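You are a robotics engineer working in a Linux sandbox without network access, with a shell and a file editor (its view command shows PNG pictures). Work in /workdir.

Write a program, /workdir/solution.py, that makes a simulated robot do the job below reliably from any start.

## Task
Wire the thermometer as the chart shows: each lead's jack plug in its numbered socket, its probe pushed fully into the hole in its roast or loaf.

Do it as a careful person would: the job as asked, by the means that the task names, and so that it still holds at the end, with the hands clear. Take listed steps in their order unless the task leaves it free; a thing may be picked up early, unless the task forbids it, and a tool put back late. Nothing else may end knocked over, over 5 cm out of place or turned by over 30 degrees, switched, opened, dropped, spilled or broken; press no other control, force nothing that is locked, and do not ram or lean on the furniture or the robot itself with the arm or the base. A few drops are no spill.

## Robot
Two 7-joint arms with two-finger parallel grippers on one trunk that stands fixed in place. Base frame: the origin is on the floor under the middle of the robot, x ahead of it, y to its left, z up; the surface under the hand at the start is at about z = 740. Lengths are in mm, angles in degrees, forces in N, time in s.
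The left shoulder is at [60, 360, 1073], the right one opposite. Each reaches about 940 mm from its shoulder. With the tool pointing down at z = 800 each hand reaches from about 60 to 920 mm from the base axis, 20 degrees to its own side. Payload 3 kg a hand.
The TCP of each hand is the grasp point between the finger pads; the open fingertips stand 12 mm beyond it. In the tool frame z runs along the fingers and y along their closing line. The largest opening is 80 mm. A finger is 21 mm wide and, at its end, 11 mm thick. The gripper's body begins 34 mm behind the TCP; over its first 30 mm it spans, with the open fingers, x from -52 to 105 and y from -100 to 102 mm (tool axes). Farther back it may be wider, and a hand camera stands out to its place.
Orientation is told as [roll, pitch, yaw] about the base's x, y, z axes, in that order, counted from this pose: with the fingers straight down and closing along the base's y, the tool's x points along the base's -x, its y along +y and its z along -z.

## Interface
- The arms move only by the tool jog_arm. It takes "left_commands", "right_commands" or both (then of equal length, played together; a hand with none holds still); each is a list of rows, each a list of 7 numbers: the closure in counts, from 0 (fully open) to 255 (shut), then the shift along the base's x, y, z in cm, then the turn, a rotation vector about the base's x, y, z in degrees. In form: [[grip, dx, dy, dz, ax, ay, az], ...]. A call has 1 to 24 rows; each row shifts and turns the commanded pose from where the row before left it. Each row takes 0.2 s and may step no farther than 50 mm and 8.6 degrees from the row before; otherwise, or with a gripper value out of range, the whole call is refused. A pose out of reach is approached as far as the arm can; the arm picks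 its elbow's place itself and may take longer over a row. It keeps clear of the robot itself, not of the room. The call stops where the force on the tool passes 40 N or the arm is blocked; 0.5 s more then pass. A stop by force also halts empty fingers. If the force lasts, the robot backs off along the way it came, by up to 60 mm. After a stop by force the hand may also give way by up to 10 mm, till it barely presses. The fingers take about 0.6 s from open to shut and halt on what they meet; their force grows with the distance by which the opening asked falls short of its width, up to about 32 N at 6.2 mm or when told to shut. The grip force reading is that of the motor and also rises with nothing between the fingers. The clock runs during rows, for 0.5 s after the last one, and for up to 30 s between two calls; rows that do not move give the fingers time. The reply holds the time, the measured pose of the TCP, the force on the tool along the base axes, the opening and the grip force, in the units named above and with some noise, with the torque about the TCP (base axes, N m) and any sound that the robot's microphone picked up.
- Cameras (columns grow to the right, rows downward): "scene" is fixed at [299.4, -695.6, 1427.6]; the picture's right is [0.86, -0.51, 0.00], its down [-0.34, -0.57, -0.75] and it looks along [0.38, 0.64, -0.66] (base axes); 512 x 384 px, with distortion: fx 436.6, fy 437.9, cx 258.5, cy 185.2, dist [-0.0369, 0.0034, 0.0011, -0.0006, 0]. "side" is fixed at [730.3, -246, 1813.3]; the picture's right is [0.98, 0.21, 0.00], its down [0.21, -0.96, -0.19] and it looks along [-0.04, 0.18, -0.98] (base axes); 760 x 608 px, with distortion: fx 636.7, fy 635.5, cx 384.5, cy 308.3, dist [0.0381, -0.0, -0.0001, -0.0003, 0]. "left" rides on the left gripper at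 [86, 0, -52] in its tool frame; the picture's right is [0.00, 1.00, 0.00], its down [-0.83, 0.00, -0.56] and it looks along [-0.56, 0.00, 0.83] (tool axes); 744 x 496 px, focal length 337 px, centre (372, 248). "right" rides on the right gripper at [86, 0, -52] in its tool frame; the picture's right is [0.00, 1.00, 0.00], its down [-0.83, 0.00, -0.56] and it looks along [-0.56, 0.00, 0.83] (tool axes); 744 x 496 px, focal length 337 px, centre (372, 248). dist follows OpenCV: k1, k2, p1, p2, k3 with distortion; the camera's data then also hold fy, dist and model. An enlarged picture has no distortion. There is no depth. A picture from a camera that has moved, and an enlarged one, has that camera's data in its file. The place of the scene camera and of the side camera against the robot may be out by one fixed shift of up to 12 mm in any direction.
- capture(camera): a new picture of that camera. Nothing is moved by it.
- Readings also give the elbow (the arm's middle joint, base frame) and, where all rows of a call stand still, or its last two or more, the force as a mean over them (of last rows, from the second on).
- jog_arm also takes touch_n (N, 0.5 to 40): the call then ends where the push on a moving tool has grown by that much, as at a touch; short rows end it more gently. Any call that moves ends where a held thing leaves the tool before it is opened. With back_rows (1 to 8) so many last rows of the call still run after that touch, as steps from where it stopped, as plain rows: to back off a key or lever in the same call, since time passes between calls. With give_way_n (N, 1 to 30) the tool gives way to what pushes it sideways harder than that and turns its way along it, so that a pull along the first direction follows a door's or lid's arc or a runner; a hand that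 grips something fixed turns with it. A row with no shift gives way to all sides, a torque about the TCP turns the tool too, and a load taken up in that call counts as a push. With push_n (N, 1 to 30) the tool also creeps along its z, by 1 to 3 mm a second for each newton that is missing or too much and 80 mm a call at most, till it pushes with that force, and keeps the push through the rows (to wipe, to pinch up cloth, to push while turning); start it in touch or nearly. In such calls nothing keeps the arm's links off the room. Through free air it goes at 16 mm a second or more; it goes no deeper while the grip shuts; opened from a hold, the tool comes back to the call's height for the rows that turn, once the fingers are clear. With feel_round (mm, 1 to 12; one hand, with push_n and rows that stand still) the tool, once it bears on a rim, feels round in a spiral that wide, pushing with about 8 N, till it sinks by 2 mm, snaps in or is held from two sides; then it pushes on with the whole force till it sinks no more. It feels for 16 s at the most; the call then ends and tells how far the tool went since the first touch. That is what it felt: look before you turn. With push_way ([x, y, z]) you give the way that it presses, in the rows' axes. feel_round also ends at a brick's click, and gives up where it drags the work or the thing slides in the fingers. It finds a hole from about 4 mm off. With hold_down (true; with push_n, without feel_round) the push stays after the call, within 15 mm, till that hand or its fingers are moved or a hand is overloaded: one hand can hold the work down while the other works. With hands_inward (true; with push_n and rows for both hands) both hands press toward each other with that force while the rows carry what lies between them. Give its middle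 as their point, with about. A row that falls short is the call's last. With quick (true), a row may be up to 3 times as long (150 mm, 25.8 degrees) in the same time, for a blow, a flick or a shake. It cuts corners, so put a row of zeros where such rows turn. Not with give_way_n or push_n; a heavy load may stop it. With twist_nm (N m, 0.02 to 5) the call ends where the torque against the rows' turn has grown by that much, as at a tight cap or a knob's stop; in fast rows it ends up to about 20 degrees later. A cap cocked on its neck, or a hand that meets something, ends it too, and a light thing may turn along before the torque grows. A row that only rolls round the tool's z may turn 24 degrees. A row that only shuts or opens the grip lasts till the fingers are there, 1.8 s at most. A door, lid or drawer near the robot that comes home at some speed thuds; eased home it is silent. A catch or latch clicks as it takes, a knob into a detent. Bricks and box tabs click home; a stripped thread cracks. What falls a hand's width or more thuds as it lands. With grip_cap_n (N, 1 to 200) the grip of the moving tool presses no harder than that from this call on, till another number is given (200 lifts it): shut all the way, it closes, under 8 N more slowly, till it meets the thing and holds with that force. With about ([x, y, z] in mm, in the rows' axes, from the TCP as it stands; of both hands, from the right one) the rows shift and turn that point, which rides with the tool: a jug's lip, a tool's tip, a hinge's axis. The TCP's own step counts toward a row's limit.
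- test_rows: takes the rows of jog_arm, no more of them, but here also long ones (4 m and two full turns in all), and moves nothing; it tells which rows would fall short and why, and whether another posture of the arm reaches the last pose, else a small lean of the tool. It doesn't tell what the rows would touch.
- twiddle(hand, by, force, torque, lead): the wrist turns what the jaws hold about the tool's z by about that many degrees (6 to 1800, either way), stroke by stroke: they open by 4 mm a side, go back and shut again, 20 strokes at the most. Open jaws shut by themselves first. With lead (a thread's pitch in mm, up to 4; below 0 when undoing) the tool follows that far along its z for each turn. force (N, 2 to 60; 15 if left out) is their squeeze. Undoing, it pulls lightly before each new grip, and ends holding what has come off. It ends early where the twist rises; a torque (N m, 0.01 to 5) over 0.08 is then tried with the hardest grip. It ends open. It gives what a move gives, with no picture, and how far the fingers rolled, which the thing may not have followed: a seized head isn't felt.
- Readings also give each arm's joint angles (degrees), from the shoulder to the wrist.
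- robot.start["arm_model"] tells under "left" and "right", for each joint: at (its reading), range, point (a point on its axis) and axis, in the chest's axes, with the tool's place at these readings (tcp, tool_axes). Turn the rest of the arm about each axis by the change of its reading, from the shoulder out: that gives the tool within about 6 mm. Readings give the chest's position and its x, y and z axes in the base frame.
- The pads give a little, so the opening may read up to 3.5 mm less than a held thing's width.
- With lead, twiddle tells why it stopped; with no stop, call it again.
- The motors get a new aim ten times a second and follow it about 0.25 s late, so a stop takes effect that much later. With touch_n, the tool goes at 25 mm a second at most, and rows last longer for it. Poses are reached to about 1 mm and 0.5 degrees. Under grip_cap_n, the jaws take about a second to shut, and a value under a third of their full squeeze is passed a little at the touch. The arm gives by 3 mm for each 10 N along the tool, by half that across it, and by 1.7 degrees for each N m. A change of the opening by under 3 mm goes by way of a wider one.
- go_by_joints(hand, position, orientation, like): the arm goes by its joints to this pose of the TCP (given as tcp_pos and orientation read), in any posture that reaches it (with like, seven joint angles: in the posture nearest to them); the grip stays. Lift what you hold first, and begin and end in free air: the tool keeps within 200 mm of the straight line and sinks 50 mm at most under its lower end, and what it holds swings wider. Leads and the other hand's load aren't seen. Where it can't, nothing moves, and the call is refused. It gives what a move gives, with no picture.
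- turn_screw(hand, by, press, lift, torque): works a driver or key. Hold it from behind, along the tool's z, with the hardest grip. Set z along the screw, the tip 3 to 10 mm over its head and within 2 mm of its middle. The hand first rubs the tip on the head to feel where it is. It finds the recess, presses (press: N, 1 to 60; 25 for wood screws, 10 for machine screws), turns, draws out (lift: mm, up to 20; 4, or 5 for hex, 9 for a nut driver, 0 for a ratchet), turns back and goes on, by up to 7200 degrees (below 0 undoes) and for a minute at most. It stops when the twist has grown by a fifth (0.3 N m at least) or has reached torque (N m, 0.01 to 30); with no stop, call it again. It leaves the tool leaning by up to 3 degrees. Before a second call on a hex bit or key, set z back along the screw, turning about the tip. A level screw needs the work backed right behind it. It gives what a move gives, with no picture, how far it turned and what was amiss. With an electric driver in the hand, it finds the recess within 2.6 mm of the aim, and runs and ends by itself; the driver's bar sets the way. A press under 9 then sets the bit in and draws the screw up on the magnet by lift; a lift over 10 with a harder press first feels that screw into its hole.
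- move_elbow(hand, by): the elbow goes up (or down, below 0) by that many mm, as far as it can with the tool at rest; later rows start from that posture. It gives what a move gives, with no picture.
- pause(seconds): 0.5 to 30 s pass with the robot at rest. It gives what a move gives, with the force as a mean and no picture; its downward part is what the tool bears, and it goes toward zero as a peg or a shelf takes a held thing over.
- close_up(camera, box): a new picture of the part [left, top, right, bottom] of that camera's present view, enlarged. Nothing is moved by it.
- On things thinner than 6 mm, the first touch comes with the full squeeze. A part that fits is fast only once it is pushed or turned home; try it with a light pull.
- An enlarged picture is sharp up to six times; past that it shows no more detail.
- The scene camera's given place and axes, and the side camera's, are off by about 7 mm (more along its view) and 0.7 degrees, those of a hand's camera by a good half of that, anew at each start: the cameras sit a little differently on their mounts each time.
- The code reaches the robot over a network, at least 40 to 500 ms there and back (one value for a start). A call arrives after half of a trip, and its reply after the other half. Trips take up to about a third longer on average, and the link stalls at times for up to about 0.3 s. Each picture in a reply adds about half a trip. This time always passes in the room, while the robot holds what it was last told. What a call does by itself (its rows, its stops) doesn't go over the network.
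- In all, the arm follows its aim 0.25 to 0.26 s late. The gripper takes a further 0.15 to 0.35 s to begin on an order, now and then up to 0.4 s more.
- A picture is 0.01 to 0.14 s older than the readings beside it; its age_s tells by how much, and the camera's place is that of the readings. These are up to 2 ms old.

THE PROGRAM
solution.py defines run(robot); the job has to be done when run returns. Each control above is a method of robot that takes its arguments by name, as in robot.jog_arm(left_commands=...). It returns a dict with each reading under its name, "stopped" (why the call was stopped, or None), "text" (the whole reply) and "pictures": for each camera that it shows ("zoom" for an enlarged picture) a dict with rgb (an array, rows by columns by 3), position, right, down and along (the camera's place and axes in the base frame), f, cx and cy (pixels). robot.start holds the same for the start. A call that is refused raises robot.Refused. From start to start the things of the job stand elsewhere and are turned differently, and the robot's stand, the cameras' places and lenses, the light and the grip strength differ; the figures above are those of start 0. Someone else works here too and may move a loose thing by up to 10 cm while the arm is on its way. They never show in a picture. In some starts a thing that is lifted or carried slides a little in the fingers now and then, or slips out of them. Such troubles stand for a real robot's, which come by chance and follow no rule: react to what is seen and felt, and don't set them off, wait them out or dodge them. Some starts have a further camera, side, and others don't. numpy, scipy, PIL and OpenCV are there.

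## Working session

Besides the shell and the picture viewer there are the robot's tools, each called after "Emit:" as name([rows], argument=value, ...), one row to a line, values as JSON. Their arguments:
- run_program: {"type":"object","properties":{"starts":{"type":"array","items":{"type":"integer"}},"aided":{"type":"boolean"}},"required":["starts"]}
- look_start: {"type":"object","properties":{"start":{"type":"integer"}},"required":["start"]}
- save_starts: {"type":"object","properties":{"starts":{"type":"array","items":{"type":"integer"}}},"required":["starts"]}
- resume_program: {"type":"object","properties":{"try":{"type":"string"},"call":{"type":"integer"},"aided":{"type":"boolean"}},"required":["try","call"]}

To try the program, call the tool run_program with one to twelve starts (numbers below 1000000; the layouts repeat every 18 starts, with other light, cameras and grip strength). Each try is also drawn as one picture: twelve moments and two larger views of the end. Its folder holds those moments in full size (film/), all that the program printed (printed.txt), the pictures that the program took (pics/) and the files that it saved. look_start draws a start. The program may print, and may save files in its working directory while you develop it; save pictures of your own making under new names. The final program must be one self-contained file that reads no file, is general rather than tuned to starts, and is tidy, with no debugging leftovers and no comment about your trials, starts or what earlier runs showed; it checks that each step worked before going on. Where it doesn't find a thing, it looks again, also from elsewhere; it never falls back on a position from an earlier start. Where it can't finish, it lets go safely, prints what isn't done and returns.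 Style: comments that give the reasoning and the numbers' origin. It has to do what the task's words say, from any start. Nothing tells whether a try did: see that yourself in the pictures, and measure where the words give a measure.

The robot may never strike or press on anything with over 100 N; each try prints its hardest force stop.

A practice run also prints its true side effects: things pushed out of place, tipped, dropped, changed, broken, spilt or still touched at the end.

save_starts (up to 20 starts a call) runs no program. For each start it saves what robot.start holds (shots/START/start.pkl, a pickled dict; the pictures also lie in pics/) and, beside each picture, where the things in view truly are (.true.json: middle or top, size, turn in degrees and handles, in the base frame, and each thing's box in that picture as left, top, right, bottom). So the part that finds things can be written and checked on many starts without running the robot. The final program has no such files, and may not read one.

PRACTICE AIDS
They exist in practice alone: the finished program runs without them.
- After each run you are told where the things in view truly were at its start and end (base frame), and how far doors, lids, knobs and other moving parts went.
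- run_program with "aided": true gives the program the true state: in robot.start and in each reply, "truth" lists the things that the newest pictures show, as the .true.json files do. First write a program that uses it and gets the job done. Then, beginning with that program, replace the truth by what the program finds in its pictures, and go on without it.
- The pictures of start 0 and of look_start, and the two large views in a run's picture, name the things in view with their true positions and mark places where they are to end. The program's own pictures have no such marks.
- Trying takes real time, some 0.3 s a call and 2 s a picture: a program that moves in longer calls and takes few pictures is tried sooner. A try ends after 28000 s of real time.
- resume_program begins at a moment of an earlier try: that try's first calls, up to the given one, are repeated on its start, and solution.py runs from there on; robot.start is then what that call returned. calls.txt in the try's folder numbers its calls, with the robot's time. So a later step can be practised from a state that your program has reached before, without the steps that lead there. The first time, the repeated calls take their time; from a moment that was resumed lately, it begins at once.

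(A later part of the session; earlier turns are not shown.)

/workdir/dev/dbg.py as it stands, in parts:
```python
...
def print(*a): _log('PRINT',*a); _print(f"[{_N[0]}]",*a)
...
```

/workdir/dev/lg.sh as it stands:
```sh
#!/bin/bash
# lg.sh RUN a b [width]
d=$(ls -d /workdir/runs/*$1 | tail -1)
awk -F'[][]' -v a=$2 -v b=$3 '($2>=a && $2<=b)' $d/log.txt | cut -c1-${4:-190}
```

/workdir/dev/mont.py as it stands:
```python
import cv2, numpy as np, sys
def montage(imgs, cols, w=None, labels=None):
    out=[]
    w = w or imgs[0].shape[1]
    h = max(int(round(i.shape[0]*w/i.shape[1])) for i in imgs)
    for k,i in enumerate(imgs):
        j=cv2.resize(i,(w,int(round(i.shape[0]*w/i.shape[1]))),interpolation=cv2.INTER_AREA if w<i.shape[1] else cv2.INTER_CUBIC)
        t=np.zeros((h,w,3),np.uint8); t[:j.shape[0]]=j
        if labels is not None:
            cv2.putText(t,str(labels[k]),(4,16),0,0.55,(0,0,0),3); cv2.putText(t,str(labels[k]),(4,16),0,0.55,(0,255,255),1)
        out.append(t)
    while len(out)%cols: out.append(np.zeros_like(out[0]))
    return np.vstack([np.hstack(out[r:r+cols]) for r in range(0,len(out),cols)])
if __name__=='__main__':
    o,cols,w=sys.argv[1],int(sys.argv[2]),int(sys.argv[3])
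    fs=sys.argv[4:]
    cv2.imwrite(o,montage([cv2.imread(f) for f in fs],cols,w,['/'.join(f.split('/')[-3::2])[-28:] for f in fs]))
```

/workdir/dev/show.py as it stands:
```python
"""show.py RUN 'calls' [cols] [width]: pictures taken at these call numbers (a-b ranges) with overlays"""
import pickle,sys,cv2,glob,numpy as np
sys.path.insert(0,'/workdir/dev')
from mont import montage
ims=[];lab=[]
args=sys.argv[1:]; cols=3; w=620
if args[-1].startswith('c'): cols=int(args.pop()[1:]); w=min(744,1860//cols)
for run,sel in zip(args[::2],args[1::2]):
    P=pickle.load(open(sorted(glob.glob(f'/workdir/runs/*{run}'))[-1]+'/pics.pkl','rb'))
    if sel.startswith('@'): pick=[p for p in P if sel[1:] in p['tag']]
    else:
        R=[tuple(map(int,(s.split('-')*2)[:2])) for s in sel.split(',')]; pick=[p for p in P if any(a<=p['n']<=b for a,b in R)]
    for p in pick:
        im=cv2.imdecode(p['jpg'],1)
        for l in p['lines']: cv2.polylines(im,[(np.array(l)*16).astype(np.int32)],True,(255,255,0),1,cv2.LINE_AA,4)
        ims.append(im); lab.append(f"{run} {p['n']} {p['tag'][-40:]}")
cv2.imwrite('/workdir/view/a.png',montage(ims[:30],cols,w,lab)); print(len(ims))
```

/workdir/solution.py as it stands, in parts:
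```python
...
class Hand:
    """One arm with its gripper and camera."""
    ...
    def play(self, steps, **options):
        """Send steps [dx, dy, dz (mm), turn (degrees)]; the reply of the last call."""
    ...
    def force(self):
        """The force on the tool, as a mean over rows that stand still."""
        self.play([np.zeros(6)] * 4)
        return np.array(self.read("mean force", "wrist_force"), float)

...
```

View /workdir/view/a.png

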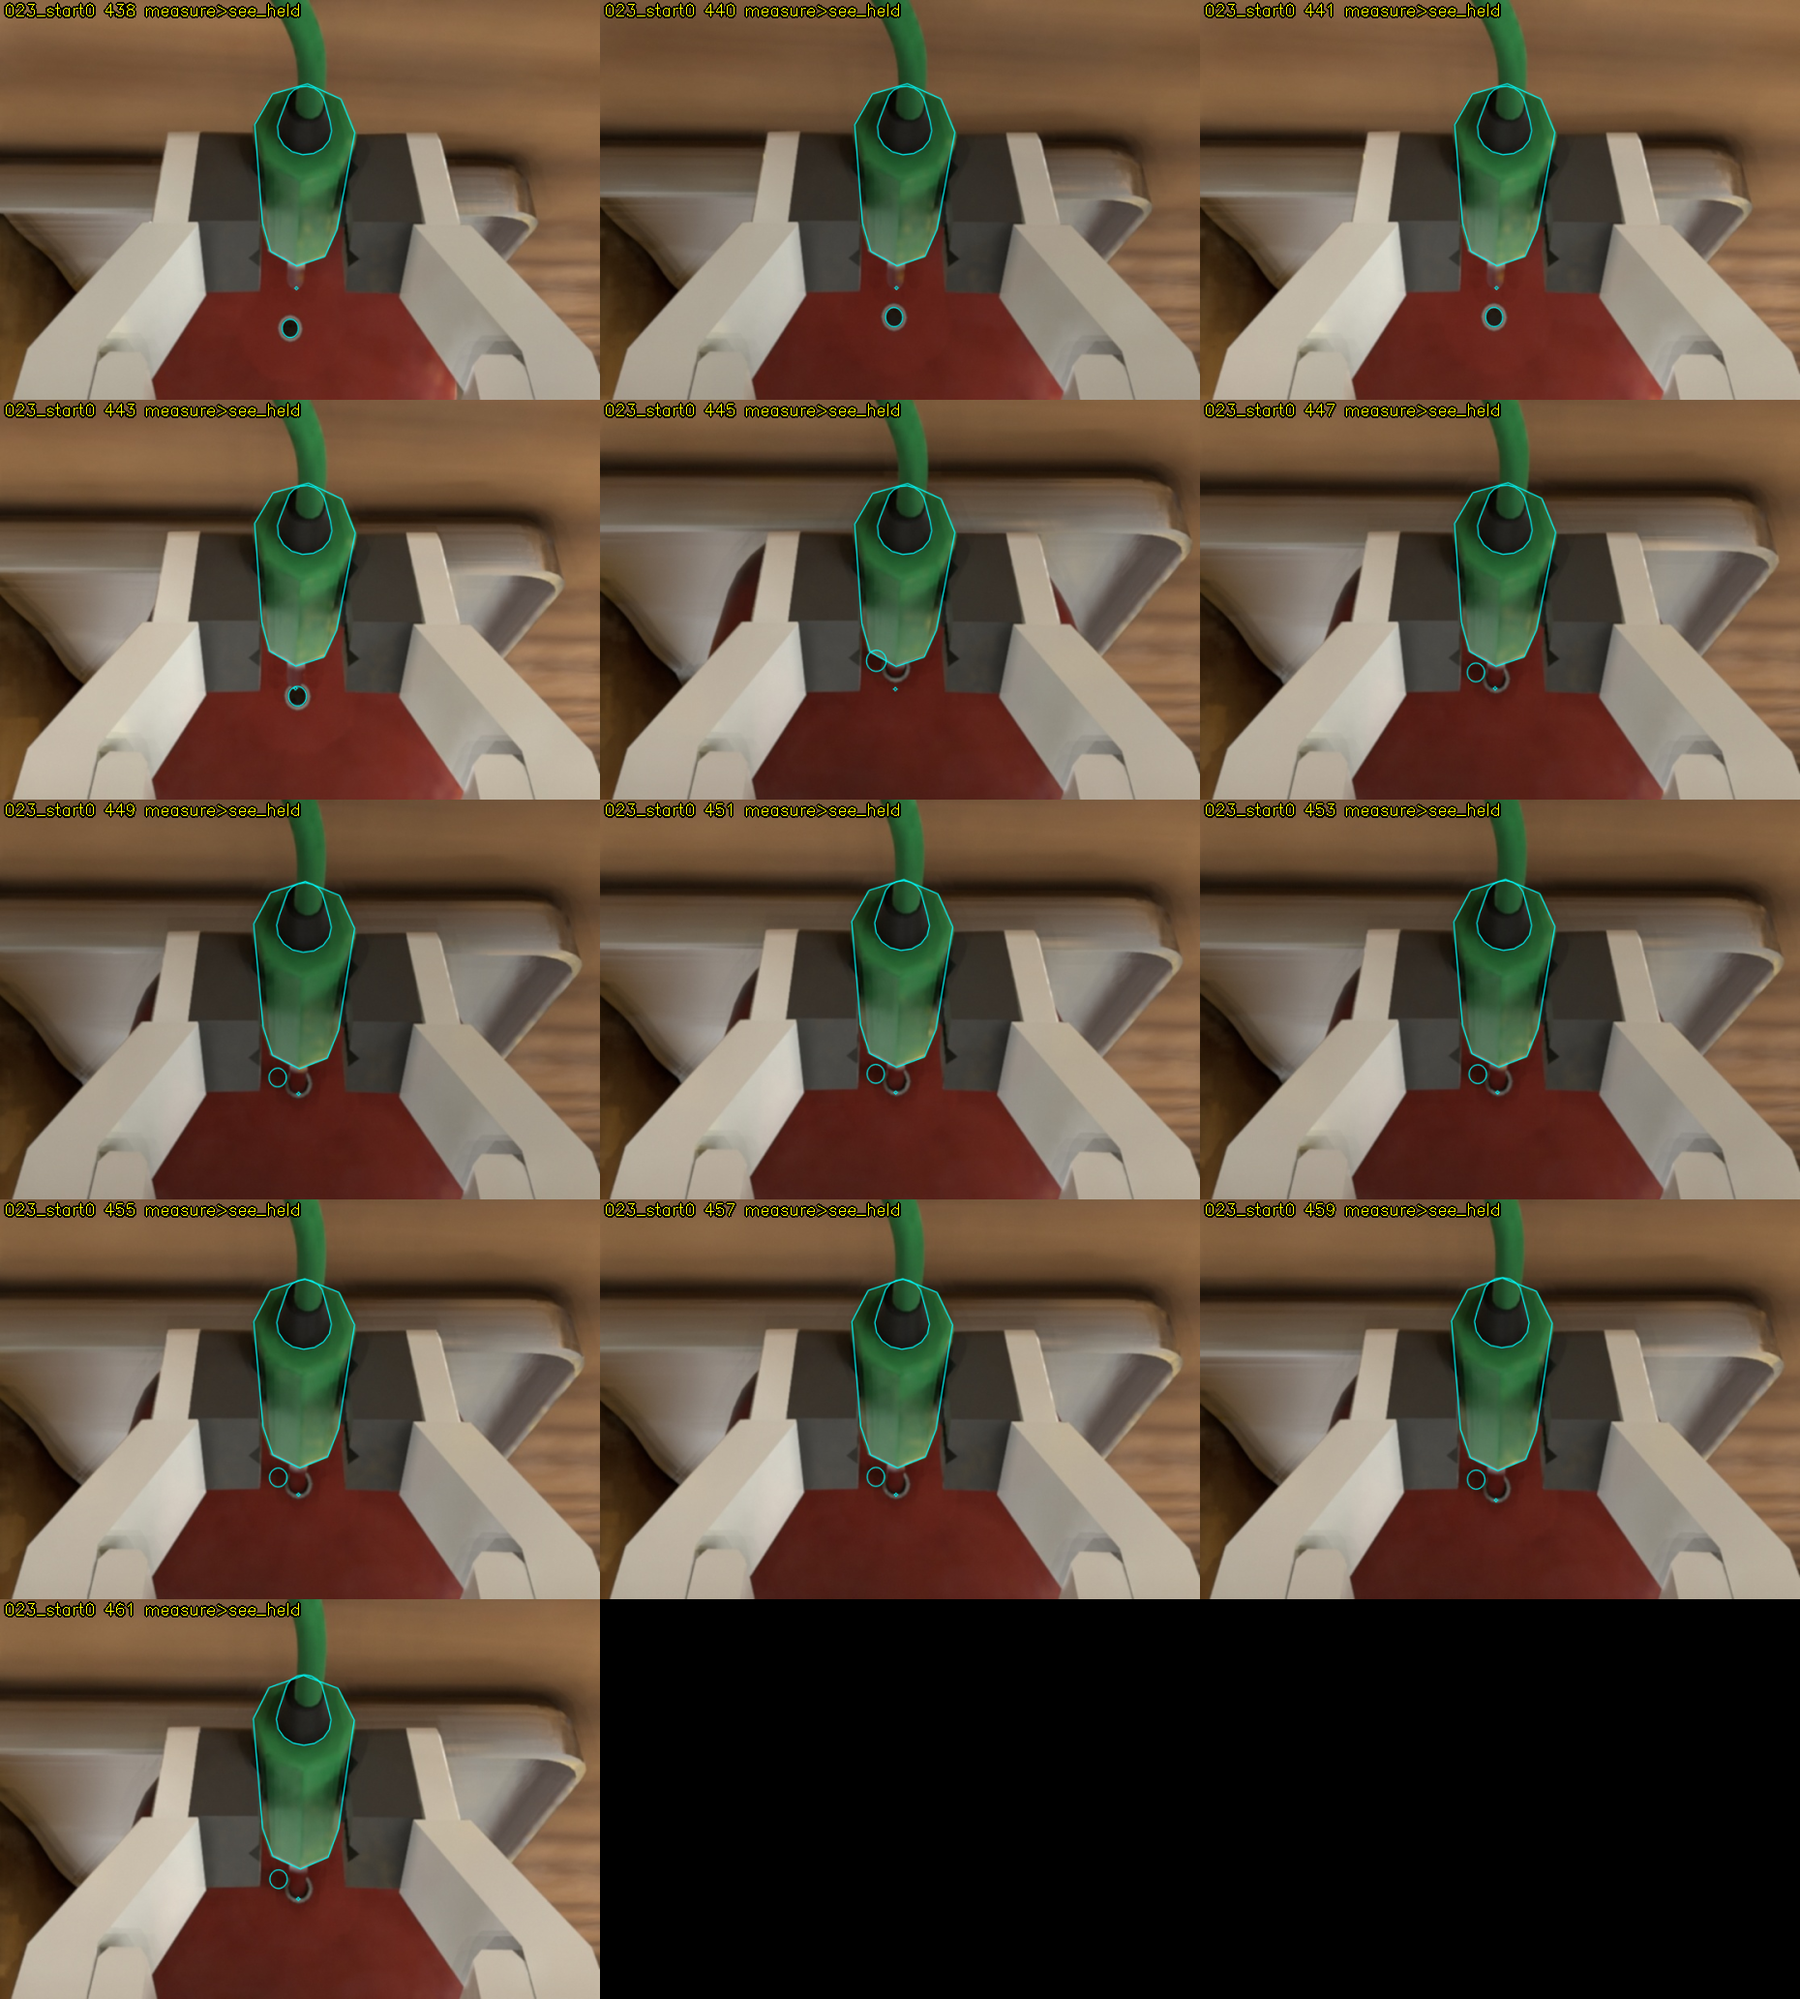

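```bash
cd /workdir && dev/lg.sh 023_start2 256 263 250; dev/lg.sh 023_start1 416 422 250; dev/lg.sh 023_start3 348 363 250 | grep -v test;  python3 dev/show.py 023_start2 257-263 023_start1 416-422 
```

```text
[256] park>aim_camera r 7 g 0 [-44.6 -85.1 103.3] [-1 28 -2] -> [643.5 -226.5 1001.4] [0 12 0] F [0.1 -0.2 -0.2] w 79.6 T [748 -139 785] 90
[258] LOOSE green plug [746 -533] 114 0.00 0.00 0; green probe [697 404] 91 0.02 0.00 0; red probe [687 -365] -77 0.00 0.00 0;
[258] CHOOSE green plug [746.4 -533.2 746.9] 114 False
[259] test []
[260] grasp r 17 g 194 [107 -315.9 -101.4] [34 -22 110] -> [751.6 -542 900.9] [0 -22 114] F [0 -0.7 0.2] w 19.1 T [706 -144 746] 90
[261] grasp>lower r 24 g 194 [-1.1 -0.4 -100.9] touch=6 -> [748.6 -542 798.9] [0 -22 114] F [0.3 -0.5 -1.2] w 19.1 T [706 -144 746] 90
[262] grasp>lower r 1 g 194 [0 0 0] touch=6 -> [748.6 -542 799.1] [0 -22 114] F [-0.4 0.3 -0.1] w 19.1 T [706 -144 746] 90
[263] fit green plug [757.1 -530.5 746.9] yaw 116.4 up -3.5 q 0.05 tool [12 -12.3 51.5] lean 25.4 err [-366 125.8 0.7] 90
[263] PRINT green plug: it is not where it was seen
[416] park>aim_camera r 8 g 0 [-60.5 -84.5 100.8] [-10 32 0] -> [643.5 -277.6 1000.4] [0 12 0] F [-0.8 -0.5 0 ] w 80.3 T [764 -189 785] 90
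[418] LOOSE green plug [745 -582] 113 0.00 0.00 0; green probe [611 355] 108 0.02 0.01 0; red probe [614 -214] -67 0.00 0.00 0;
[418] CHOOSE green plug [745 -582 747] 113 False
[419] test []
[420] grasp r 17 g 194 [105.4 -313.6 -100.4] [33 -23 109] -> [748.7 -589.9 899.9] [0 -22 113] F [0.1 0.4 -0.1] w 19.2 T [715 -180 747] 90
[421] grasp>lower r 24 g 194 [0.2 -1.3 -99.9] touch=6 -> [748.8 -592.8 801 ] [0 -22 113] F [0 0.1 -0.1] w 19.2 T [715 -180 747] 90
[422] fit green plug [752.5 -579.1 747.1] yaw 113.2 up -3.1 q 0.00 tool [8.7 -9 53.9] lean 25.1 err [-378.6 122.7 -0.1] 90
[422] PRINT green plug: it is not where it was seen
[348] rake r 5 g 250 [4 0 30] -> [604.3 -214 784.8] [0 -23 0] F [0.9 -0.2 0 ] w 1.0 T [604 -189 746] 90
[349] withdraw r 7 g 250 [-10 0 115.2] -> [594.2 -211.5 900.1] [0 -23 0] F [-0.3 -0.3 -0.4] w 1.0 T [604 -189 746] 90
[350] park>aim_camera r 8 g 0 [49.1 -58 101.2] [0 35 0] -> [644.8 -271.4 1001.9] [0 12 0] F [0.1 0.3 -0.3] w 80.1 T [604 -189 746] 90
[352] LOOSE green plug [607 -185] -138 0.01 0.08 0; green probe [696 332] 89 0.02 0.02 0;
[352] CHOOSE green plug [607 -184.7 745.6] -138 False
[362] PRINT green plug: no hand reaches both it and its place
6
```

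View /workdir/view/a.png

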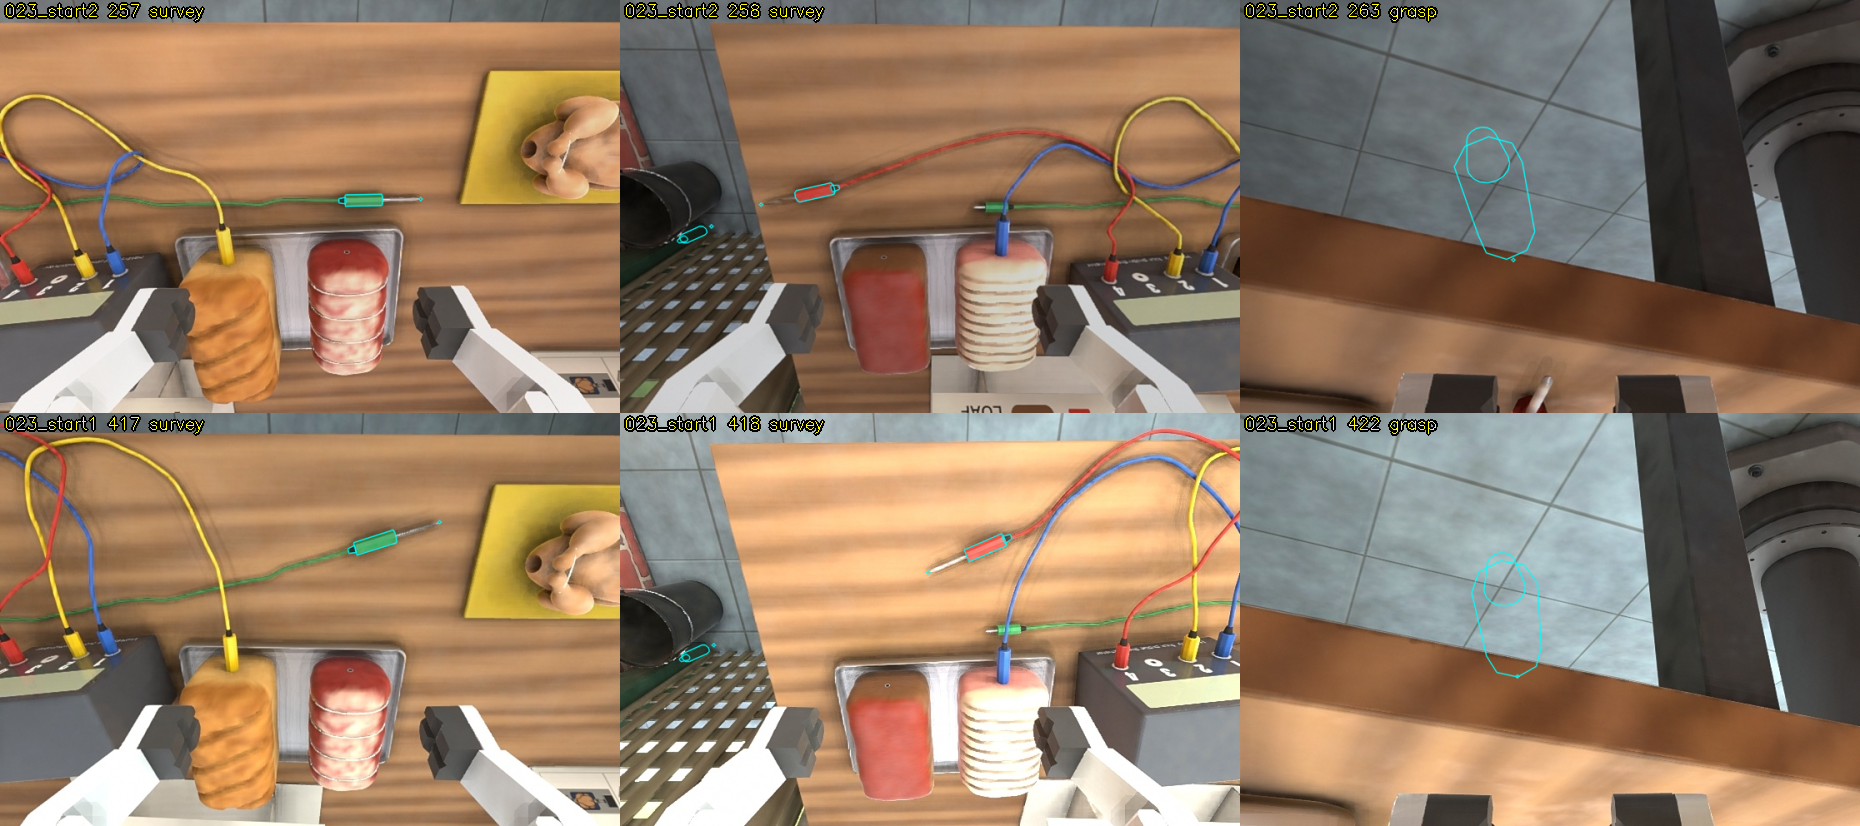

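```bash
cd /workdir && dev/lg.sh 023_start5 322 362 200 | grep -v -E "lower|park|withdraw|test"; grep -E "CHOOSE" runs/023_start5/log.txt | head -12 | cut -c1-100; grep -E "CHOOSE" runs/023_start4/log.txt | head -14 | cut -c1-100;  python3 dev/show.py 023_start5 324-335,355-361 023_start4 434-443,450-456 c4
```

```text
[322] open_to r 2 g 181 [0 0 0] -> [715.1 -327.6 796 ] [0 -16 3] F [-0.1 -0.2 -0.2] w 22.8 T [745 -327 785] 90
[323] r 5 g 181 [-20 -1.2 40 ] -> [697.6 -330.4 835.3] [0 -16 3] F [-0.2 0.3 -0.8] w 22.8 T [745 -327 785] 90
[327] LOOSE blue probe [604 -234] -91 0.19 0.02 1; green plug [620 -211] -98 0.22 0.13 1; green probe [662 330] 91 0.00 0.02 0;
[327] CHOOSE blue probe [604.5 -234.2 746.7] -91 True
[329] grasp r 14 g 188 [-37.6 46.2 -102.8] [-22 -22 -90] -> [605.6 -222.9 897.7] [0 -16 -92] F [-1 0.6 0.3] w 20.7 T [602 -255 747] 90
[331] fit blue probe [604.1 -233.3 747.7] yaw -91.4 up -0.3 q 0.76 tool [3.6 -2.4 55.5] lean 16.3 err [-1.8 1.6 0.5] 90
[332] grasp r 11 g 188 [-2.6 0.3 -33 ] touch=6 -> [601.5 -224.1 768.7] [0 -16 -92] F [-0.1 -0.1 0.1] w 20.7 T [602 -255 747] 90
[333] fit blue probe [602.6 -235.8 745.7] yaw -91.4 up 0.4 q 0.62 tool [-7.1 0.4 26.6] lean 15.8 err [0.8 0.1 -1.2] 90
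[334] grasp r 3 g 188 [0.4 -2.2 -0.2] touch=6 -> [603.5 -224.6 768.8] [0 -16 -92] F [-0.2 -0.1 0 ] w 20.7 T [602 -256 747] 90
[335] fit blue probe [602.3 -236.7 745.7] yaw -91.7 up 0.5 q 0.57 tool [-5.9 0.2 25.5] lean 15.5 err [0.7 -0.3 -1.1] 90
[336] grasp>touch_down r 16 g 188 [0 0 -19] touch=3 -> [602.4 -224.2 765.6] [0 -16 -92] F [-0.3 -0.3 -0.9] w 20.7 row 4 changed by as much as was asked; the comma T [601 -256 748] 90
[336] PRINT blue probe: a finger landed on something
[340] LOOSE blue probe [604 -235] -91 0.27 0.01 1; green plug [623 -212] -96 0.30 0.18 1; green probe [662 330] 90 0.01 0.00 0;
[340] CHOOSE blue probe [603.8 -235.3 747.5] -91 True
[342] grasp r 14 g 188 [-38.8 45.1 -100.7] [-22 -22 -89] -> [601.7 -222.1 899 ] [0 -16 -91] F [-0.6 0.7 0.5] w 21.2 T [601 -256 748] 90
[344] fit blue probe [602.4 -234.8 747.7] yaw -91.3 up 0.0 q 0.79 tool [4.1 -3.6 52.4] lean 16.1 err [-1.3 1 -0.3] 90
[345] grasp r 11 g 188 [-3.6 1.4 -30.2] [0 0 -1] touch=6 -> [602.7 -223.3 770.8] [0 -16 -91] F [0.1 0.3 -0 ] w 21.2 T [601 -256 748] 90
[346] fit blue probe [600.2 -236 745.8] yaw -91.8 up 0.4 q 0.62 tool [-7.2 -0.1 26.4] lean 15.3 err [0 -1.4 -2.1] 90
[347] grasp r 3 g 188 [0 -2 -0.2] [0 0 0] touch=6 -> [602 -225.4 770.6] [0 -16 -92] F [0 0.3 0 ] w 21.2 T [601 -256 748] 90
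[348] fit blue probe [601.6 -237.4 745.3] yaw -91.6 up 0.4 q 0.62 tool [-5 -0.2 25.9] lean 15.7 err [1.4 0.1 -2.5] 90
[349] grasp>touch_down r 16 g 188 [0 0 -19] touch=3 -> [601.9 -225.4 765.9] [0 -16 -92] F [-0.4 0.7 0.7] w 21.2 row 5 changed by as much as was asked; the comma T [601 -256 748] 90
[349] PRINT blue probe: a finger landed on something
[353] LOOSE blue probe [604 -235] -91 0.27 0.01 1; green plug [623 -212] -95 0.29 0.16 1; green probe [663 330] 91 0.01 0.02 0;
[353] CHOOSE green plug [622.7 -212 745.5] -95 True
[355] grasp r 15 g 194 [-17 66.4 -100 ] [-28 -26 -92] -> [623 -200.5 899.5] [0 -22 -96] F [-0.3 0.1 0.2] w 19.0 T [620 -216 746] 90
[357] fit green plug [620.6 -210.7 745.8] yaw -96.9 up -0.6 q 0.76 tool [13.9 -2 52.4] lean 22.8 err [-2.4 -0.1 -0.2] 90
[358] grasp r 11 g 194 [-1.3 3.1 -30.6] [0 0 -2] touch=6 -> [621.3 -200.4 769.3] [0 -22 -97] F [-0.4 0.1 -0.3] w 19.0 T [620 -216 746] 90
[359] fit green plug [620.7 -213.3 744.9] yaw -96.9 up 0.6 q 0.78 tool [-3.6 0.1 27 ] lean 21.5 err [0.2 0.4 -1 ] 90
[360] grasp r 3 g 194 [-0.2 -3.5 0.4] touch=6 -> [622.3 -203.8 770.8] [0 -22 -97] F [0.1 0.2 0 ] w 19.0 T [620 -216 746] 90
[361] fit green plug [618.6 -214 745.1] yaw -97.0 up 0.4 q 0.81 tool [-0.6 -0 27.1] lean 21.6 err [1.2 -1.6 -0.9] 90
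[362] grasp>touch_down r 16 g 194 [0 0 -19] touch=3 -> [623.3 -204.7 762.8] [0 -22 -97] F [-0.7 0.8 0.5] w 19.0 row 10 changed by as much as was asked; the comm T [621 -216 747] 90
[362] PRINT green plug: a finger landed on something
[17] CHOOSE yellow plug [534.5 -268.9 746.5] -94 False
[66] CHOOSE blue plug [622.4 323 745.9] 91 False
[119] CHOOSE red plug [617.7 194.5 745.5] 94 False
[172] CHOOSE yellow probe [563.4 301.2 747.3] 62 False
[219] CHOOSE green plug [668.3 -214.7 745.6] -88 rake [685.6 -214.7 755 ] 57 True
[229] CHOOSE red probe [633.3 -354.1 746.9] -77 False
[285] CHOOSE red probe [634.4 -355.3 746.5] -74 False
[327] CHOOSE blue probe [604.5 -234.2 746.7] -91 True
[340] CHOOSE blue probe [603.8 -235.3 747.5] -91 True
[353] CHOOSE green plug [622.7 -212 745.5] -95 True
[366] CHOOSE blue probe [603.9 -234.9 746.6] -93 True
[379] CHOOSE green plug [623 -211.3 745.4] -96 True
[19] CHOOSE yellow plug [547.5 -82.2 745.9] -96 False
[65] CHOOSE yellow probe [605.3 477.3 747.5] 85 False
[109] CHOOSE red plug [707.3 434.8 745.9] 80 rake [724.6 434.8 755 ] 69 False
[119] CHOOSE green plug [665.4 -137 745.9] -89 rake [682.7 -137 755 ] 45 True
[129] CHOOSE blue plug [636.6 293 746.3] 108 rake [654 293 755] 61 True
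[139] CHOOSE blue plug [631.6 294.2 745.5] 107 rake [648.9 294.2 755 ] 57 True
[149] CHOOSE blue plug [576.8 263.2 745.4] 137 False
[214] CHOOSE blue plug [576.3 262.7 746.1] 129 False
[280] CHOOSE blue plug [576.5 259.9 746.3] 119 False
[329] CHOOSE blue plug [579.3 264.2 746.4] 115 False
[364] CHOOSE blue plug [580.4 264.3 746 ] 113 False
[399] CHOOSE blue plug [580.3 262.6 746.1] 111 False
[435] CHOOSE green plug [618 -135.6 745.8] -104 True
[448] CHOOSE red plug [637.2 437.7 746.3] 108 True
16
```

View /workdir/view/a.png

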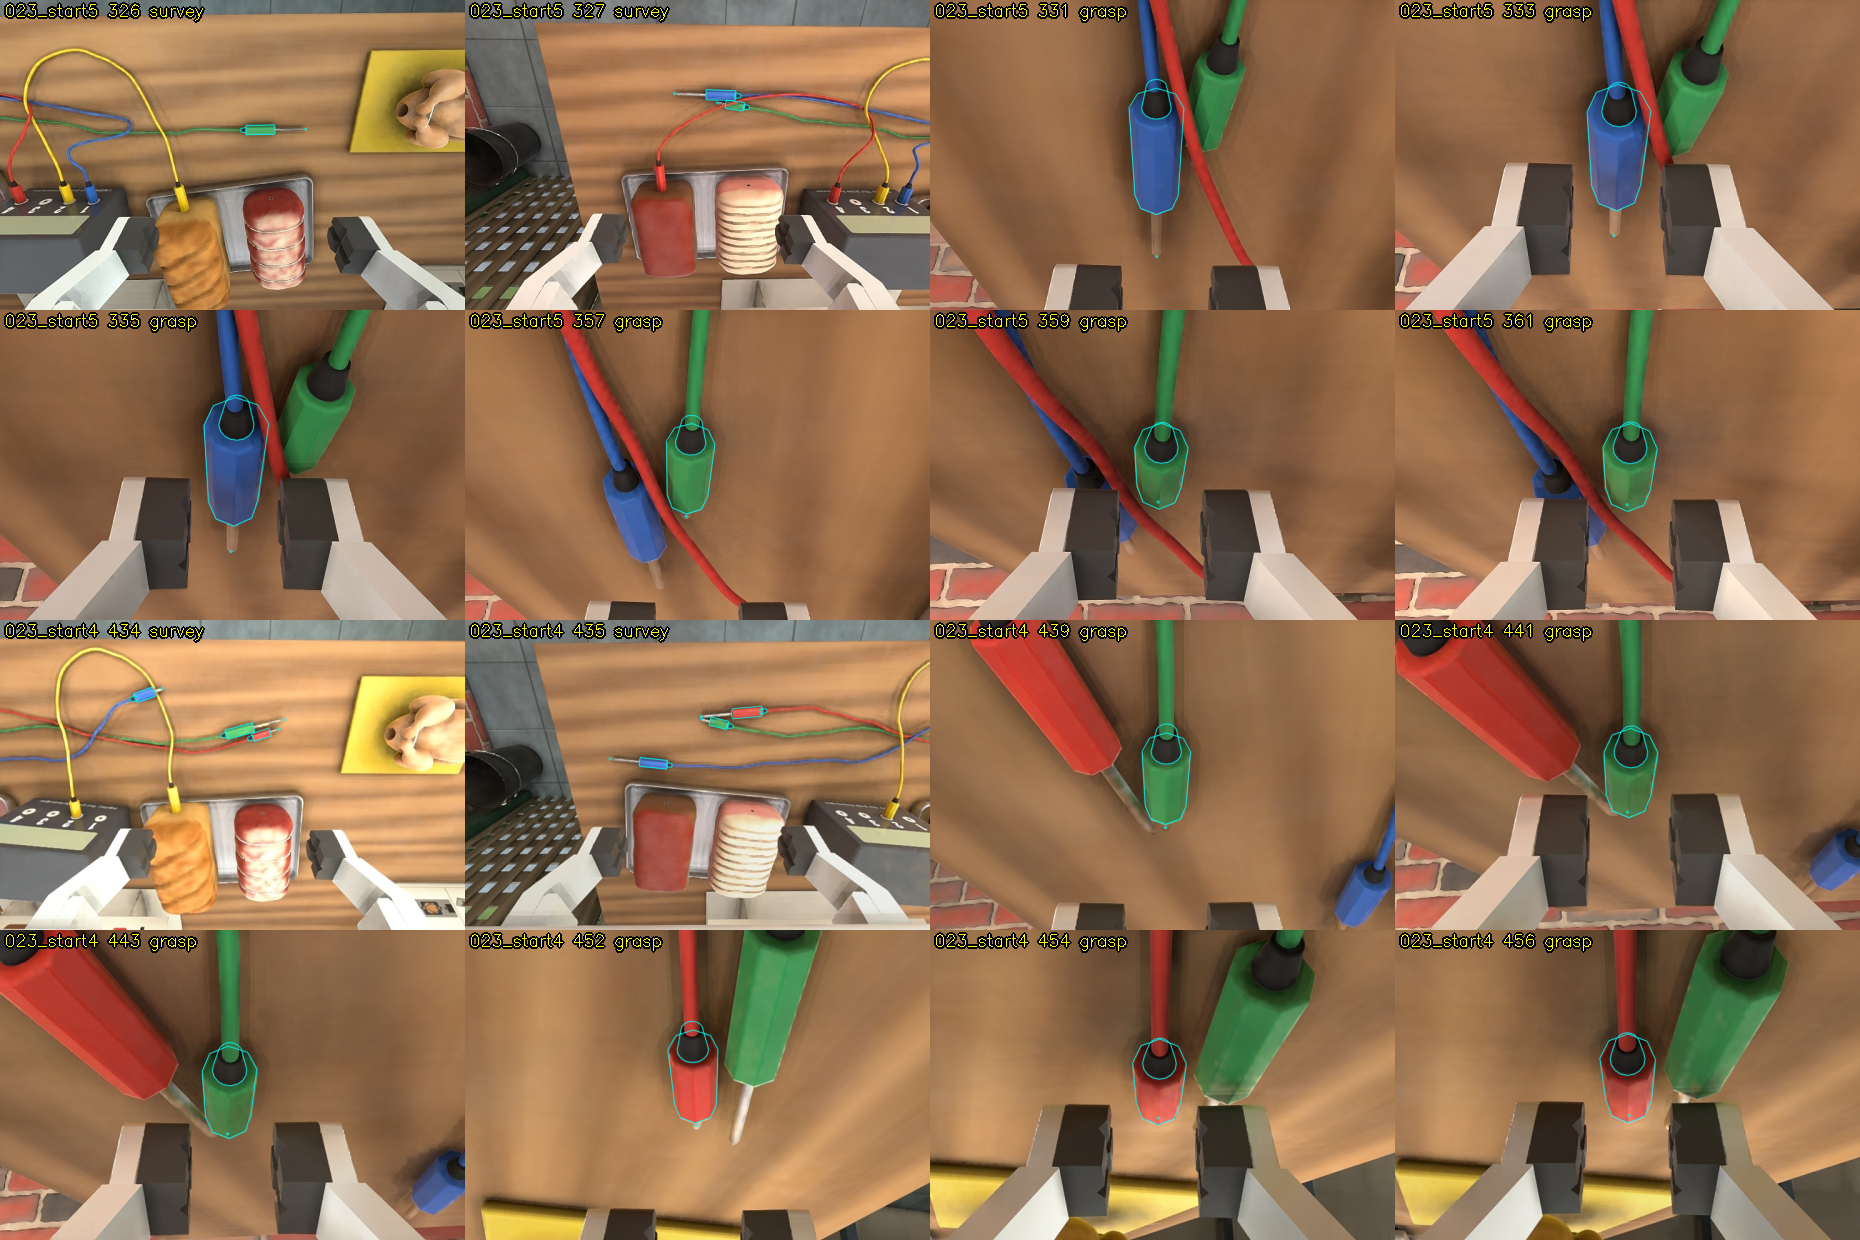

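```bash
cd /workdir && dev/lg.sh 023_start4 163 204 150 | grep -v -E "lower|park|withdraw|test|fit|circ"; dev/lg.sh 023_start3 353 356 250
```

```text
[163] carry l 1 g 255 [2.2 0.4 2 ] touch=8 -> [584.2 258.1 816.1] [0 -22 138] F [0.3 -0.7 -0.4] w 10.9 T [577 265 806] 89
[164] carry l 24 g 255 [21.4 -82.1 -1.1] [0 -1 -141] touch=8 -> [608.2 176.4 814.6] [0 -23 -3] F [0.1 -0.6 -1.2] w 11.2 T [618 176 805] 90
[165] carry l 7 g 255 [81 -4.1 -23.1] touch=8 -> [688.8 172.6 793.2] [0 -23 -4] F [0.6 0.1 -0.2] w 11.2 T [699 172 783] 90
[166] __init__>force l 4 g 255 [0 0 0] -> [688.7 172.4 793.2] [0 -23 -4] F [0.1 0 -0.2] w 11.1 T [699 172 783] 90
[167] off [32.3 -1.5 4.5] twist [-0 0.5 0.2]
[168] plug_in>line_up l 12 g 255 [18.2 -2.3 -0 ] touch=4 -> [707 170.3 792 ] [0 -23 -4] F [-0.1 0.2 -0.1] w 11.1 T [717 169 782] 90
[169] off [14.5 0 5.9] twist [0.1 0.3 0.4]
[170] off [14.3 0.1 5.9] twist [0.1 0.3 0.5]
[171] plug_in>line_up l 6 g 255 [7.3 -0.3 1.4] touch=4 -> [714.5 171 793.4] [0 -23 -4] F [-0.1 -0.1 -0.1] w 11.1 T [724 170 783] 90
[172] off [7.4 -0.7 4.4] twist [0.1 0.3 0.4]
[173] plug_in>feel l 24 g 255 [16.4 -0.7 0 ] touch=2.5 -> [722 170.3 793.3] [0 -23 -4] F [-0.2 -0.7 0.1] w 11.1 row 11 changed by as much as was asked
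[174] plug_in l 2 g 255 [-3 0.1 0 ] -> [718.1 171.5 793.5] [0 -23 -4] F [0.5 -0.3 1.2] w 11.1 T [728 170 784] 90
[175] off [4.1 -1.1 3.8] twist [0.1 0.5 0.3]
[176] plug_in>line_up l 5 g 255 [1.1 -1.1 3.8] touch=4 -> [718.4 168.4 795.9] [0 -23 -4] F [0.2 0.1 0 ] w 11.1 T [729 168 787] 90
[177] off [2.3 0.4 0.3] twist [0.1 0.3 0.4]
[178] plug_in>feel l 18 g 255 [12.5 -0.6 0 ] touch=2.5 -> [721.7 168.9 797.8] [0 -23 -4] F [-0.4 0.1 0.1] w 11.1 row 9 changed by as much as was asked
[179] off [-2.1 -0 -0.2] twist [0 0.5 0.5]
[180] plug_in l 6 g 255 [-0 -0 -0.8] push_=2 -> [723.4 170.1 797.1] [0 -23 -4] F [-0.6 -0.1 2.6] w 11.1 T [734 169 788] 90
[181] plug_in>feel l 11 g 255 [7.6 -0.3 0 ] touch=2.5 -> [723.6 169.6 798.5] [0 -23 -4] F [-0.6 -0.9 2.6] w 11.1 row 4 changed by as much as was asked
[182] off [-3.6 -0.1 -0.4] twist [0.2 0.4 0.6]
[183] plug_in l 6 g 255 [-0 -0.2 -0.9] push_=2 -> [724 169.5 798.1] [0 -23 -4] F [-2.2 -0.3 4.2] w 11.1 T [736 169 788] 91
[184] plug_in>feel l 10 g 255 [7 -0.3 0 ] touch=2.5 -> [726.6 168.5 797.3] [0 -23 -4] F [-1.8 -1.8 3.1] w 11.1 row 4 changed by as much as was asked; 
[185] plug_in>make_room l 4 g 255 [0 0 0] grip_=2 -> [724.3 170.6 795.3] [0 -23 -4] F [-0.8 -1.3 1.9] w 12.2 T [736 169 786] 94
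[186] plug_in>make_room l 14 g 255 [0 0 0] [-1 -12 0] -> [724.2 170.3 795.4] [0 -34 -3] F [-0.7 -0.1 0.2] w 12.1 T [736 169 786] 95
[187] plug_in>make_room l 4 g 255 [0 0 0] grip_=200 -> [724.1 170.3 795.2] [0 -35 -3] F [-0.2 -0 0.1] w 10.9 T [736 169 786] 95
[188] plug_in>push_home l 8 g 255 [2 -0.1 0 ] -> [724.8 169.8 795.2] [0 -35 -3] F [-3.4 1.1 0.8] w 10.9 T [737 169 786] 95
[189] plug_in>push_home l 8 g 255 [2 -0.1 0 ] -> [726 170.2 795.3] [0 -35 -3] F [-3.9 -0.1 1 ] w 10.9 T [738 169 786] 95
[190] plug_in>push_home l 8 g 255 [2 -0.1 0 ] -> [726 169.3 794.9] [0 -35 -3] F [-8.3 1.5 1.8] w 10.9 T [740 169 786] 95
[191] plug_in>push_home l 2 g 255 [0 0.4 0.7] -> [726.1 169.4 794.9] [0 -35 -3] F [-7.4 0.8 1.3] w 10.9 T [740 169 786] 95
[192] plug_in>push_home l 8 g 255 [2 -0.1 0 ] -> [729.1 170.9 794.8] [0 -35 -3] F [-7.2 1.2 0.7] w 10.9 T [741 169 786] 95
[193] plug_in>push_home l 8 g 255 [2 -0.1 0 ] -> [732.8 171.7 794.4] [0 -35 -3] F [-6.4 -0.1 0.7] w 10.9 T [744 170 786] 95
[194] plug_in>push_home l 8 g 255 [2 -0.1 0 ] -> [733.9 172 794.1] [0 -35 -3] F [-6.7 2.6 -0.6] w 10.9 T [746 170 786] 95
[195] plug_in>push_home l 2 g 255 [0 0.7 -0.1] -> [734.6 170.8 795.2] [0 -35 -3] F [-5.2 2 0.5] w 10.9 T [747 171 786] 95
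[196] plug_in>push_home l 8 g 255 [2 -0.1 0 ] -> [735.2 172.5 795.3] [0 -35 -4] F [-6.7 1.5 -0.7] w 10.9 T [748 171 786] 95
[197] plug_in>push_home l 8 g 255 [2 -0.1 0 ] -> [736.7 172.7 795.1] [0 -35 -3] F [-6.3 1.3 -0.2] w 10.9 T [749 171 786] 95
[198] plug_in>push_home l 8 g 255 [2 -0.1 0 ] -> [738.9 173.7 794 ] [0 -35 -3] F [-8 3 1.5] w 10.9 T [751 171 786] 95
[199] plug_in>push_home l 2 g 255 [0 0.9 0.5] -> [739.4 173.9 794.1] [0 -34 -3] F [-7.5 1.4 -0.3] w 10.9 T [751 172 786] 95
[200] plug_in>push_home l 8 g 255 [2 -0.1 0 ] -> [741.5 172.7 793.6] [0 -35 -3] F [-8.2 3 1.7] w 10.9 T [753 172 786] 96
[201] plug_in>push_home l 2 g 255 [0 0.9 0.6] -> [741.9 173 793.7] [0 -34 -4] F [-9.2 1.1 0.1] w 10.9 T [754 172 786] 95
[202] plug_in>push_home l 8 g 255 [2 -0.1 0 ] -> [744.6 173.8 794.1] [0 -34 -3] F [-5 2.5 -1.1] w 10.9 T [757 173 786] 95
[203] plug_in>push_home l 2 g 255 [0 0.7 -0.3] -> [744.6 173.9 794.1] [0 -34 -4] F [-3.8 0.8 -1.5] w 10.9 T [757 173 786] 95
[204] put_back l 14 g 255 [-55.1 3.3 0 ] touch=12 -> [688.9 177 796.2] [0 -35 -3] F [0.8 0.1 0.2] w 10.9 T [702 176 786] 95
[353] test [('right', 'row 2, 3 (row 2: joint 2, 7 at its end (1 is at the shoulder); short by 61.0 mm and 1.0 degrees; another posture of the ')]
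[354] test [('right', 'row 2, 3 (row 2: joint 2, 7 at its end (1 is at the shoulder); short by 61.0 mm and 1.0 degrees; another posture of the ')]
[355] test [('right', 'row 2, 3 (row 2: joint 2, 7 at its end (1 is at the shoulder); short by 61.0 mm and 1.0 degrees; another posture of the ')]
[356] test [('right', 'row 2, 3 (row 2: joint 2, 7 at its end (1 is at the shoulder); short by 61.0 mm and 1.0 degrees; another posture of the ')]
```

```bash
cd /workdir && dev/lg.sh 023_start0 33 66 140 | grep -v -E "lower|park|withdraw|test|fit|circ"; for r in 0 1 2 3 4 5; do grep -E "snap" runs/023_start$r/log.txt | grep -v PRINT | awk '{for(i=1;i<=NF;i++) if($i=="F") printf "%s%s ", $1,$(i+1)}'; echo; done
```

```text
[33] carry l 7 g 255 [78.8 -0.3 -18 ] [0 0 0] touch=8 -> [696.3 19 794.3] [0 -20 0] F [-0.6 -0.2 -0.9] w 10.6 T [705 18 785] 89
[34] __init__>force l 4 g 255 [0 0 0] -> [697.4 18.1 794.9] [0 -20 0] F [-0.1 0.1 -0.3] w 10.6 T [706 18 785] 88
[35] off [31.5 -1.3 3.2] twist [-0.2 -0.7 -0.1]
[36] plug_in>line_up l 11 g 255 [17.5 -1.3 -1.3] touch=4 -> [714 16.2 795.3] [0 -20 0] F [-0.1 0.5 -0.1] w 10.6 T [722 17 785] 88
[37] off [14.3 0.4 3.7] twist [-0.2 -0.9 0.1]
[38] off [14.2 0.4 3.7] twist [-0.1 -0.8 0 ]
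[39] plug_in>line_up l 6 g 255 [7.2 0.4 -0.8] touch=4 -> [721.1 17.3 794 ] [0 -20 0] F [0 0.1 -0.1] w 10.6 T [729 17 784] 88
[40] off [8.3 0.1 4.8] twist [-0.3 -1.1 -0.3]
[41] plug_in>feel l 24 g 255 [16.6 -0 0 ] touch=2.5 -> [729.2 17.8 793.4] [0 -20 0] F [-0.9 0.1 -0.3] w 10.6 row 15 changed by as much as wa
[42] plug_in l 2 g 255 [-3 0 0] -> [727 17.7 794.5] [0 -20 0] F [0 0.4 -0.4] w 10.6 T [735 17 784] 88
[43] off [2.3 -0.5 4.7] twist [-0.2 -1.1 -0.1]
[44] plug_in>line_up l 5 g 255 [-0 -0.5 4.7] touch=4 -> [725.4 17.3 798.5] [0 -20 0] F [0.2 -0.2 -0.2] w 10.6 T [735 17 788] 88
[45] off [2.6 0.3 0.5] twist [-0.2 -1 -0.1]
[46] plug_in>feel l 19 g 255 [12.8 -0 0 ] touch=2.5 -> [730 17.1 799.1] [0 -20 0] F [-0.5 0.5 -0.2] w 10.6 row 7 changed by as much as was a
[47] off [-0.8 0.1 -0.2] twist [-0.1 -1 -0.1]
[48] plug_in l 5 g 255 [0 0.3 -0.7] push_=2 -> [729.6 16.5 799.5] [0 -20 0] F [-2.3 0.7 0.7] w 10.5 T [739 16 788] 89
[49] plug_in>feel l 13 g 255 [8.6 -0 0 ] touch=2.5 -> [729.7 16.4 799.5] [0 -20 0] F [-0.1 -1.7 0.4] w 10.5 row 3 changed by as much as was 
[50] off [-1.4 0.7 0.3] twist [-0.1 -0.6 -0.2]
[51] plug_in l 7 g 255 [0 1.3 0.5] push_=2 -> [730.1 17 798.6] [0 -21 0] F [-2.6 -1.3 -0.2] w 10.5 T [739 17 788] 89
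[52] plug_in>feel l 12 g 255 [8.1 -0 0 ] touch=2.5 -> [730 16.9 798.6] [0 -21 0] F [-1.4 -0.7 0.6] w 10.5 row 3 changed by as much as was as
[53] off [-1.6 -0.1 0.3] twist [-0.2 -0.5 -0.3]
[54] plug_in l 6 g 255 [-0 -0.2 0.9] push_=2 -> [729.8 17.2 799.3] [0 -20 0] F [-2.2 -0 -0.4] w 10.5 T [739 17 789] 89
[55] plug_in>feel l 12 g 255 [8.4 -0 0 ] touch=2.5 -> [729.8 17.2 799.3] [0 -20 0] F [-2.2 -0.2 -0.8] w 10.5 row 3 changed by as much as was
[56] off [-1.7 -0.1 -0.5] twist [-0.1 -0.6 -0.3]
[57] plug_in l 6 g 255 [-0 -0.2 -1 ] push_=2 -> [729.9 16.5 797.5] [0 -21 0] F [-2.9 0.3 0.4] w 10.5 T [739 17 788] 89
[58] plug_in>feel l 12 g 255 [8.3 -0 0 ] touch=2.5 -> [729.7 16.3 797.6] [0 -20 0] F [-2.9 -0.1 -0.4] w 10.5 row 4 changed by as much as was
[59] off [-1.7 0.3 0.4] twist [-0.1 -0.6 -0.2]
[60] plug_in l 6 g 255 [0 0.6 1 ] push_=2 -> [729.8 16.6 797.5] [0 -21 0] F [-2.5 -1.2 -0.4] w 10.5 T [739 17 788] 89
[61] plug_in>feel l 12 g 255 [8.4 -0 0 ] touch=2.5 -> [729.8 16.5 797.6] [0 -21 0] F [-1.6 -0.7 -0.5] w 10.5 row 3 changed by as much as was
[62] off [-1.8 0 0.4] twist [-0.1 -0.6 -0.1]
[63] plug_in l 6 g 255 [0 0.1 1 ] push_=2 -> [731 16.9 798.4] [0 -20 0] F [-0.9 0.6 -0.4] w 10.5 T [739 17 789] 89
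[64] plug_in>feel l 11 g 255 [7.2 -0 0 ] touch=2.5 -> [731.1 16.8 798.4] [0 -20 0] F [-2.2 0.6 -0.5] w 10.5 row 1 changed by as much as was 
[65] put_back l 10 g 255 [-35.5 0.2 0 ] touch=12 -> [693.8 17.8 799.7] [0 -20 0] F [0 0.5 -0.4] w 10.5 T [703 18 789] 89
[66] put_back>carry l 1 g 255 [1.8 0.3 -4.3] touch=8 -> [695.6 16.7 794.7] [0 -20 0] F [-0.8 -0.4 0 ] w 10.5 T [706 17 785] 89
[115][-5.8 [158][-6 [313][-5.9 [357][-4.5 [413][-5.7 [530][-6.3 [673][-4.9 [1295][-4.2 
[61][-5.8 [112][-5.9 [154][-3.9 [288][-5.8 [412][-5.4 [533][-6.9 
[58][-5.7 [109][-5.5 [148][-9.1 [211][-7.9 [252][-3.2 [331][-6.9 
[65][-8 [115][-6.2 [166][-5.8 [210][-3.8 [253][-6.6 [296][-3.2 
[59][-5.8 [103][-4.2 
[60][-6 [113][-8.6 [166][-6.6 [213][-3.4 [321][-8 
```

```bash
cd /workdir && cat > dev/xb.sh <<'EOF'
#!/bin/sh
# xb.sh FILE: library + experiment (defines run) + harness
cd /workdir; cat dev/src/*.py $1 dev/dbg.py > solution.py; python3 -m py_compile solution.py
EOF
chmod +x dev/xb.sh; cat > dev/x2.py <<'EOF'

def run(robot):
    _STATE['key']='blue jack plug'
    h=Hand(robot,'left',dict(robot.start)); h.grip=255
    way=[1.0,0,0]; Z=[np.zeros(6)]
    h.force()
    for n in (2.5,3.5,4.5):
        for _ in range(2):
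            try: r=h.play(Z*6,push_n=n,push_way=way,give_way_n=1)
            except robot.Refused as e: print(e); return
            h.force()
    print(r['text'][:600])
EOF
dev/xb.sh dev/x2.py
```

```text
(no output)
```

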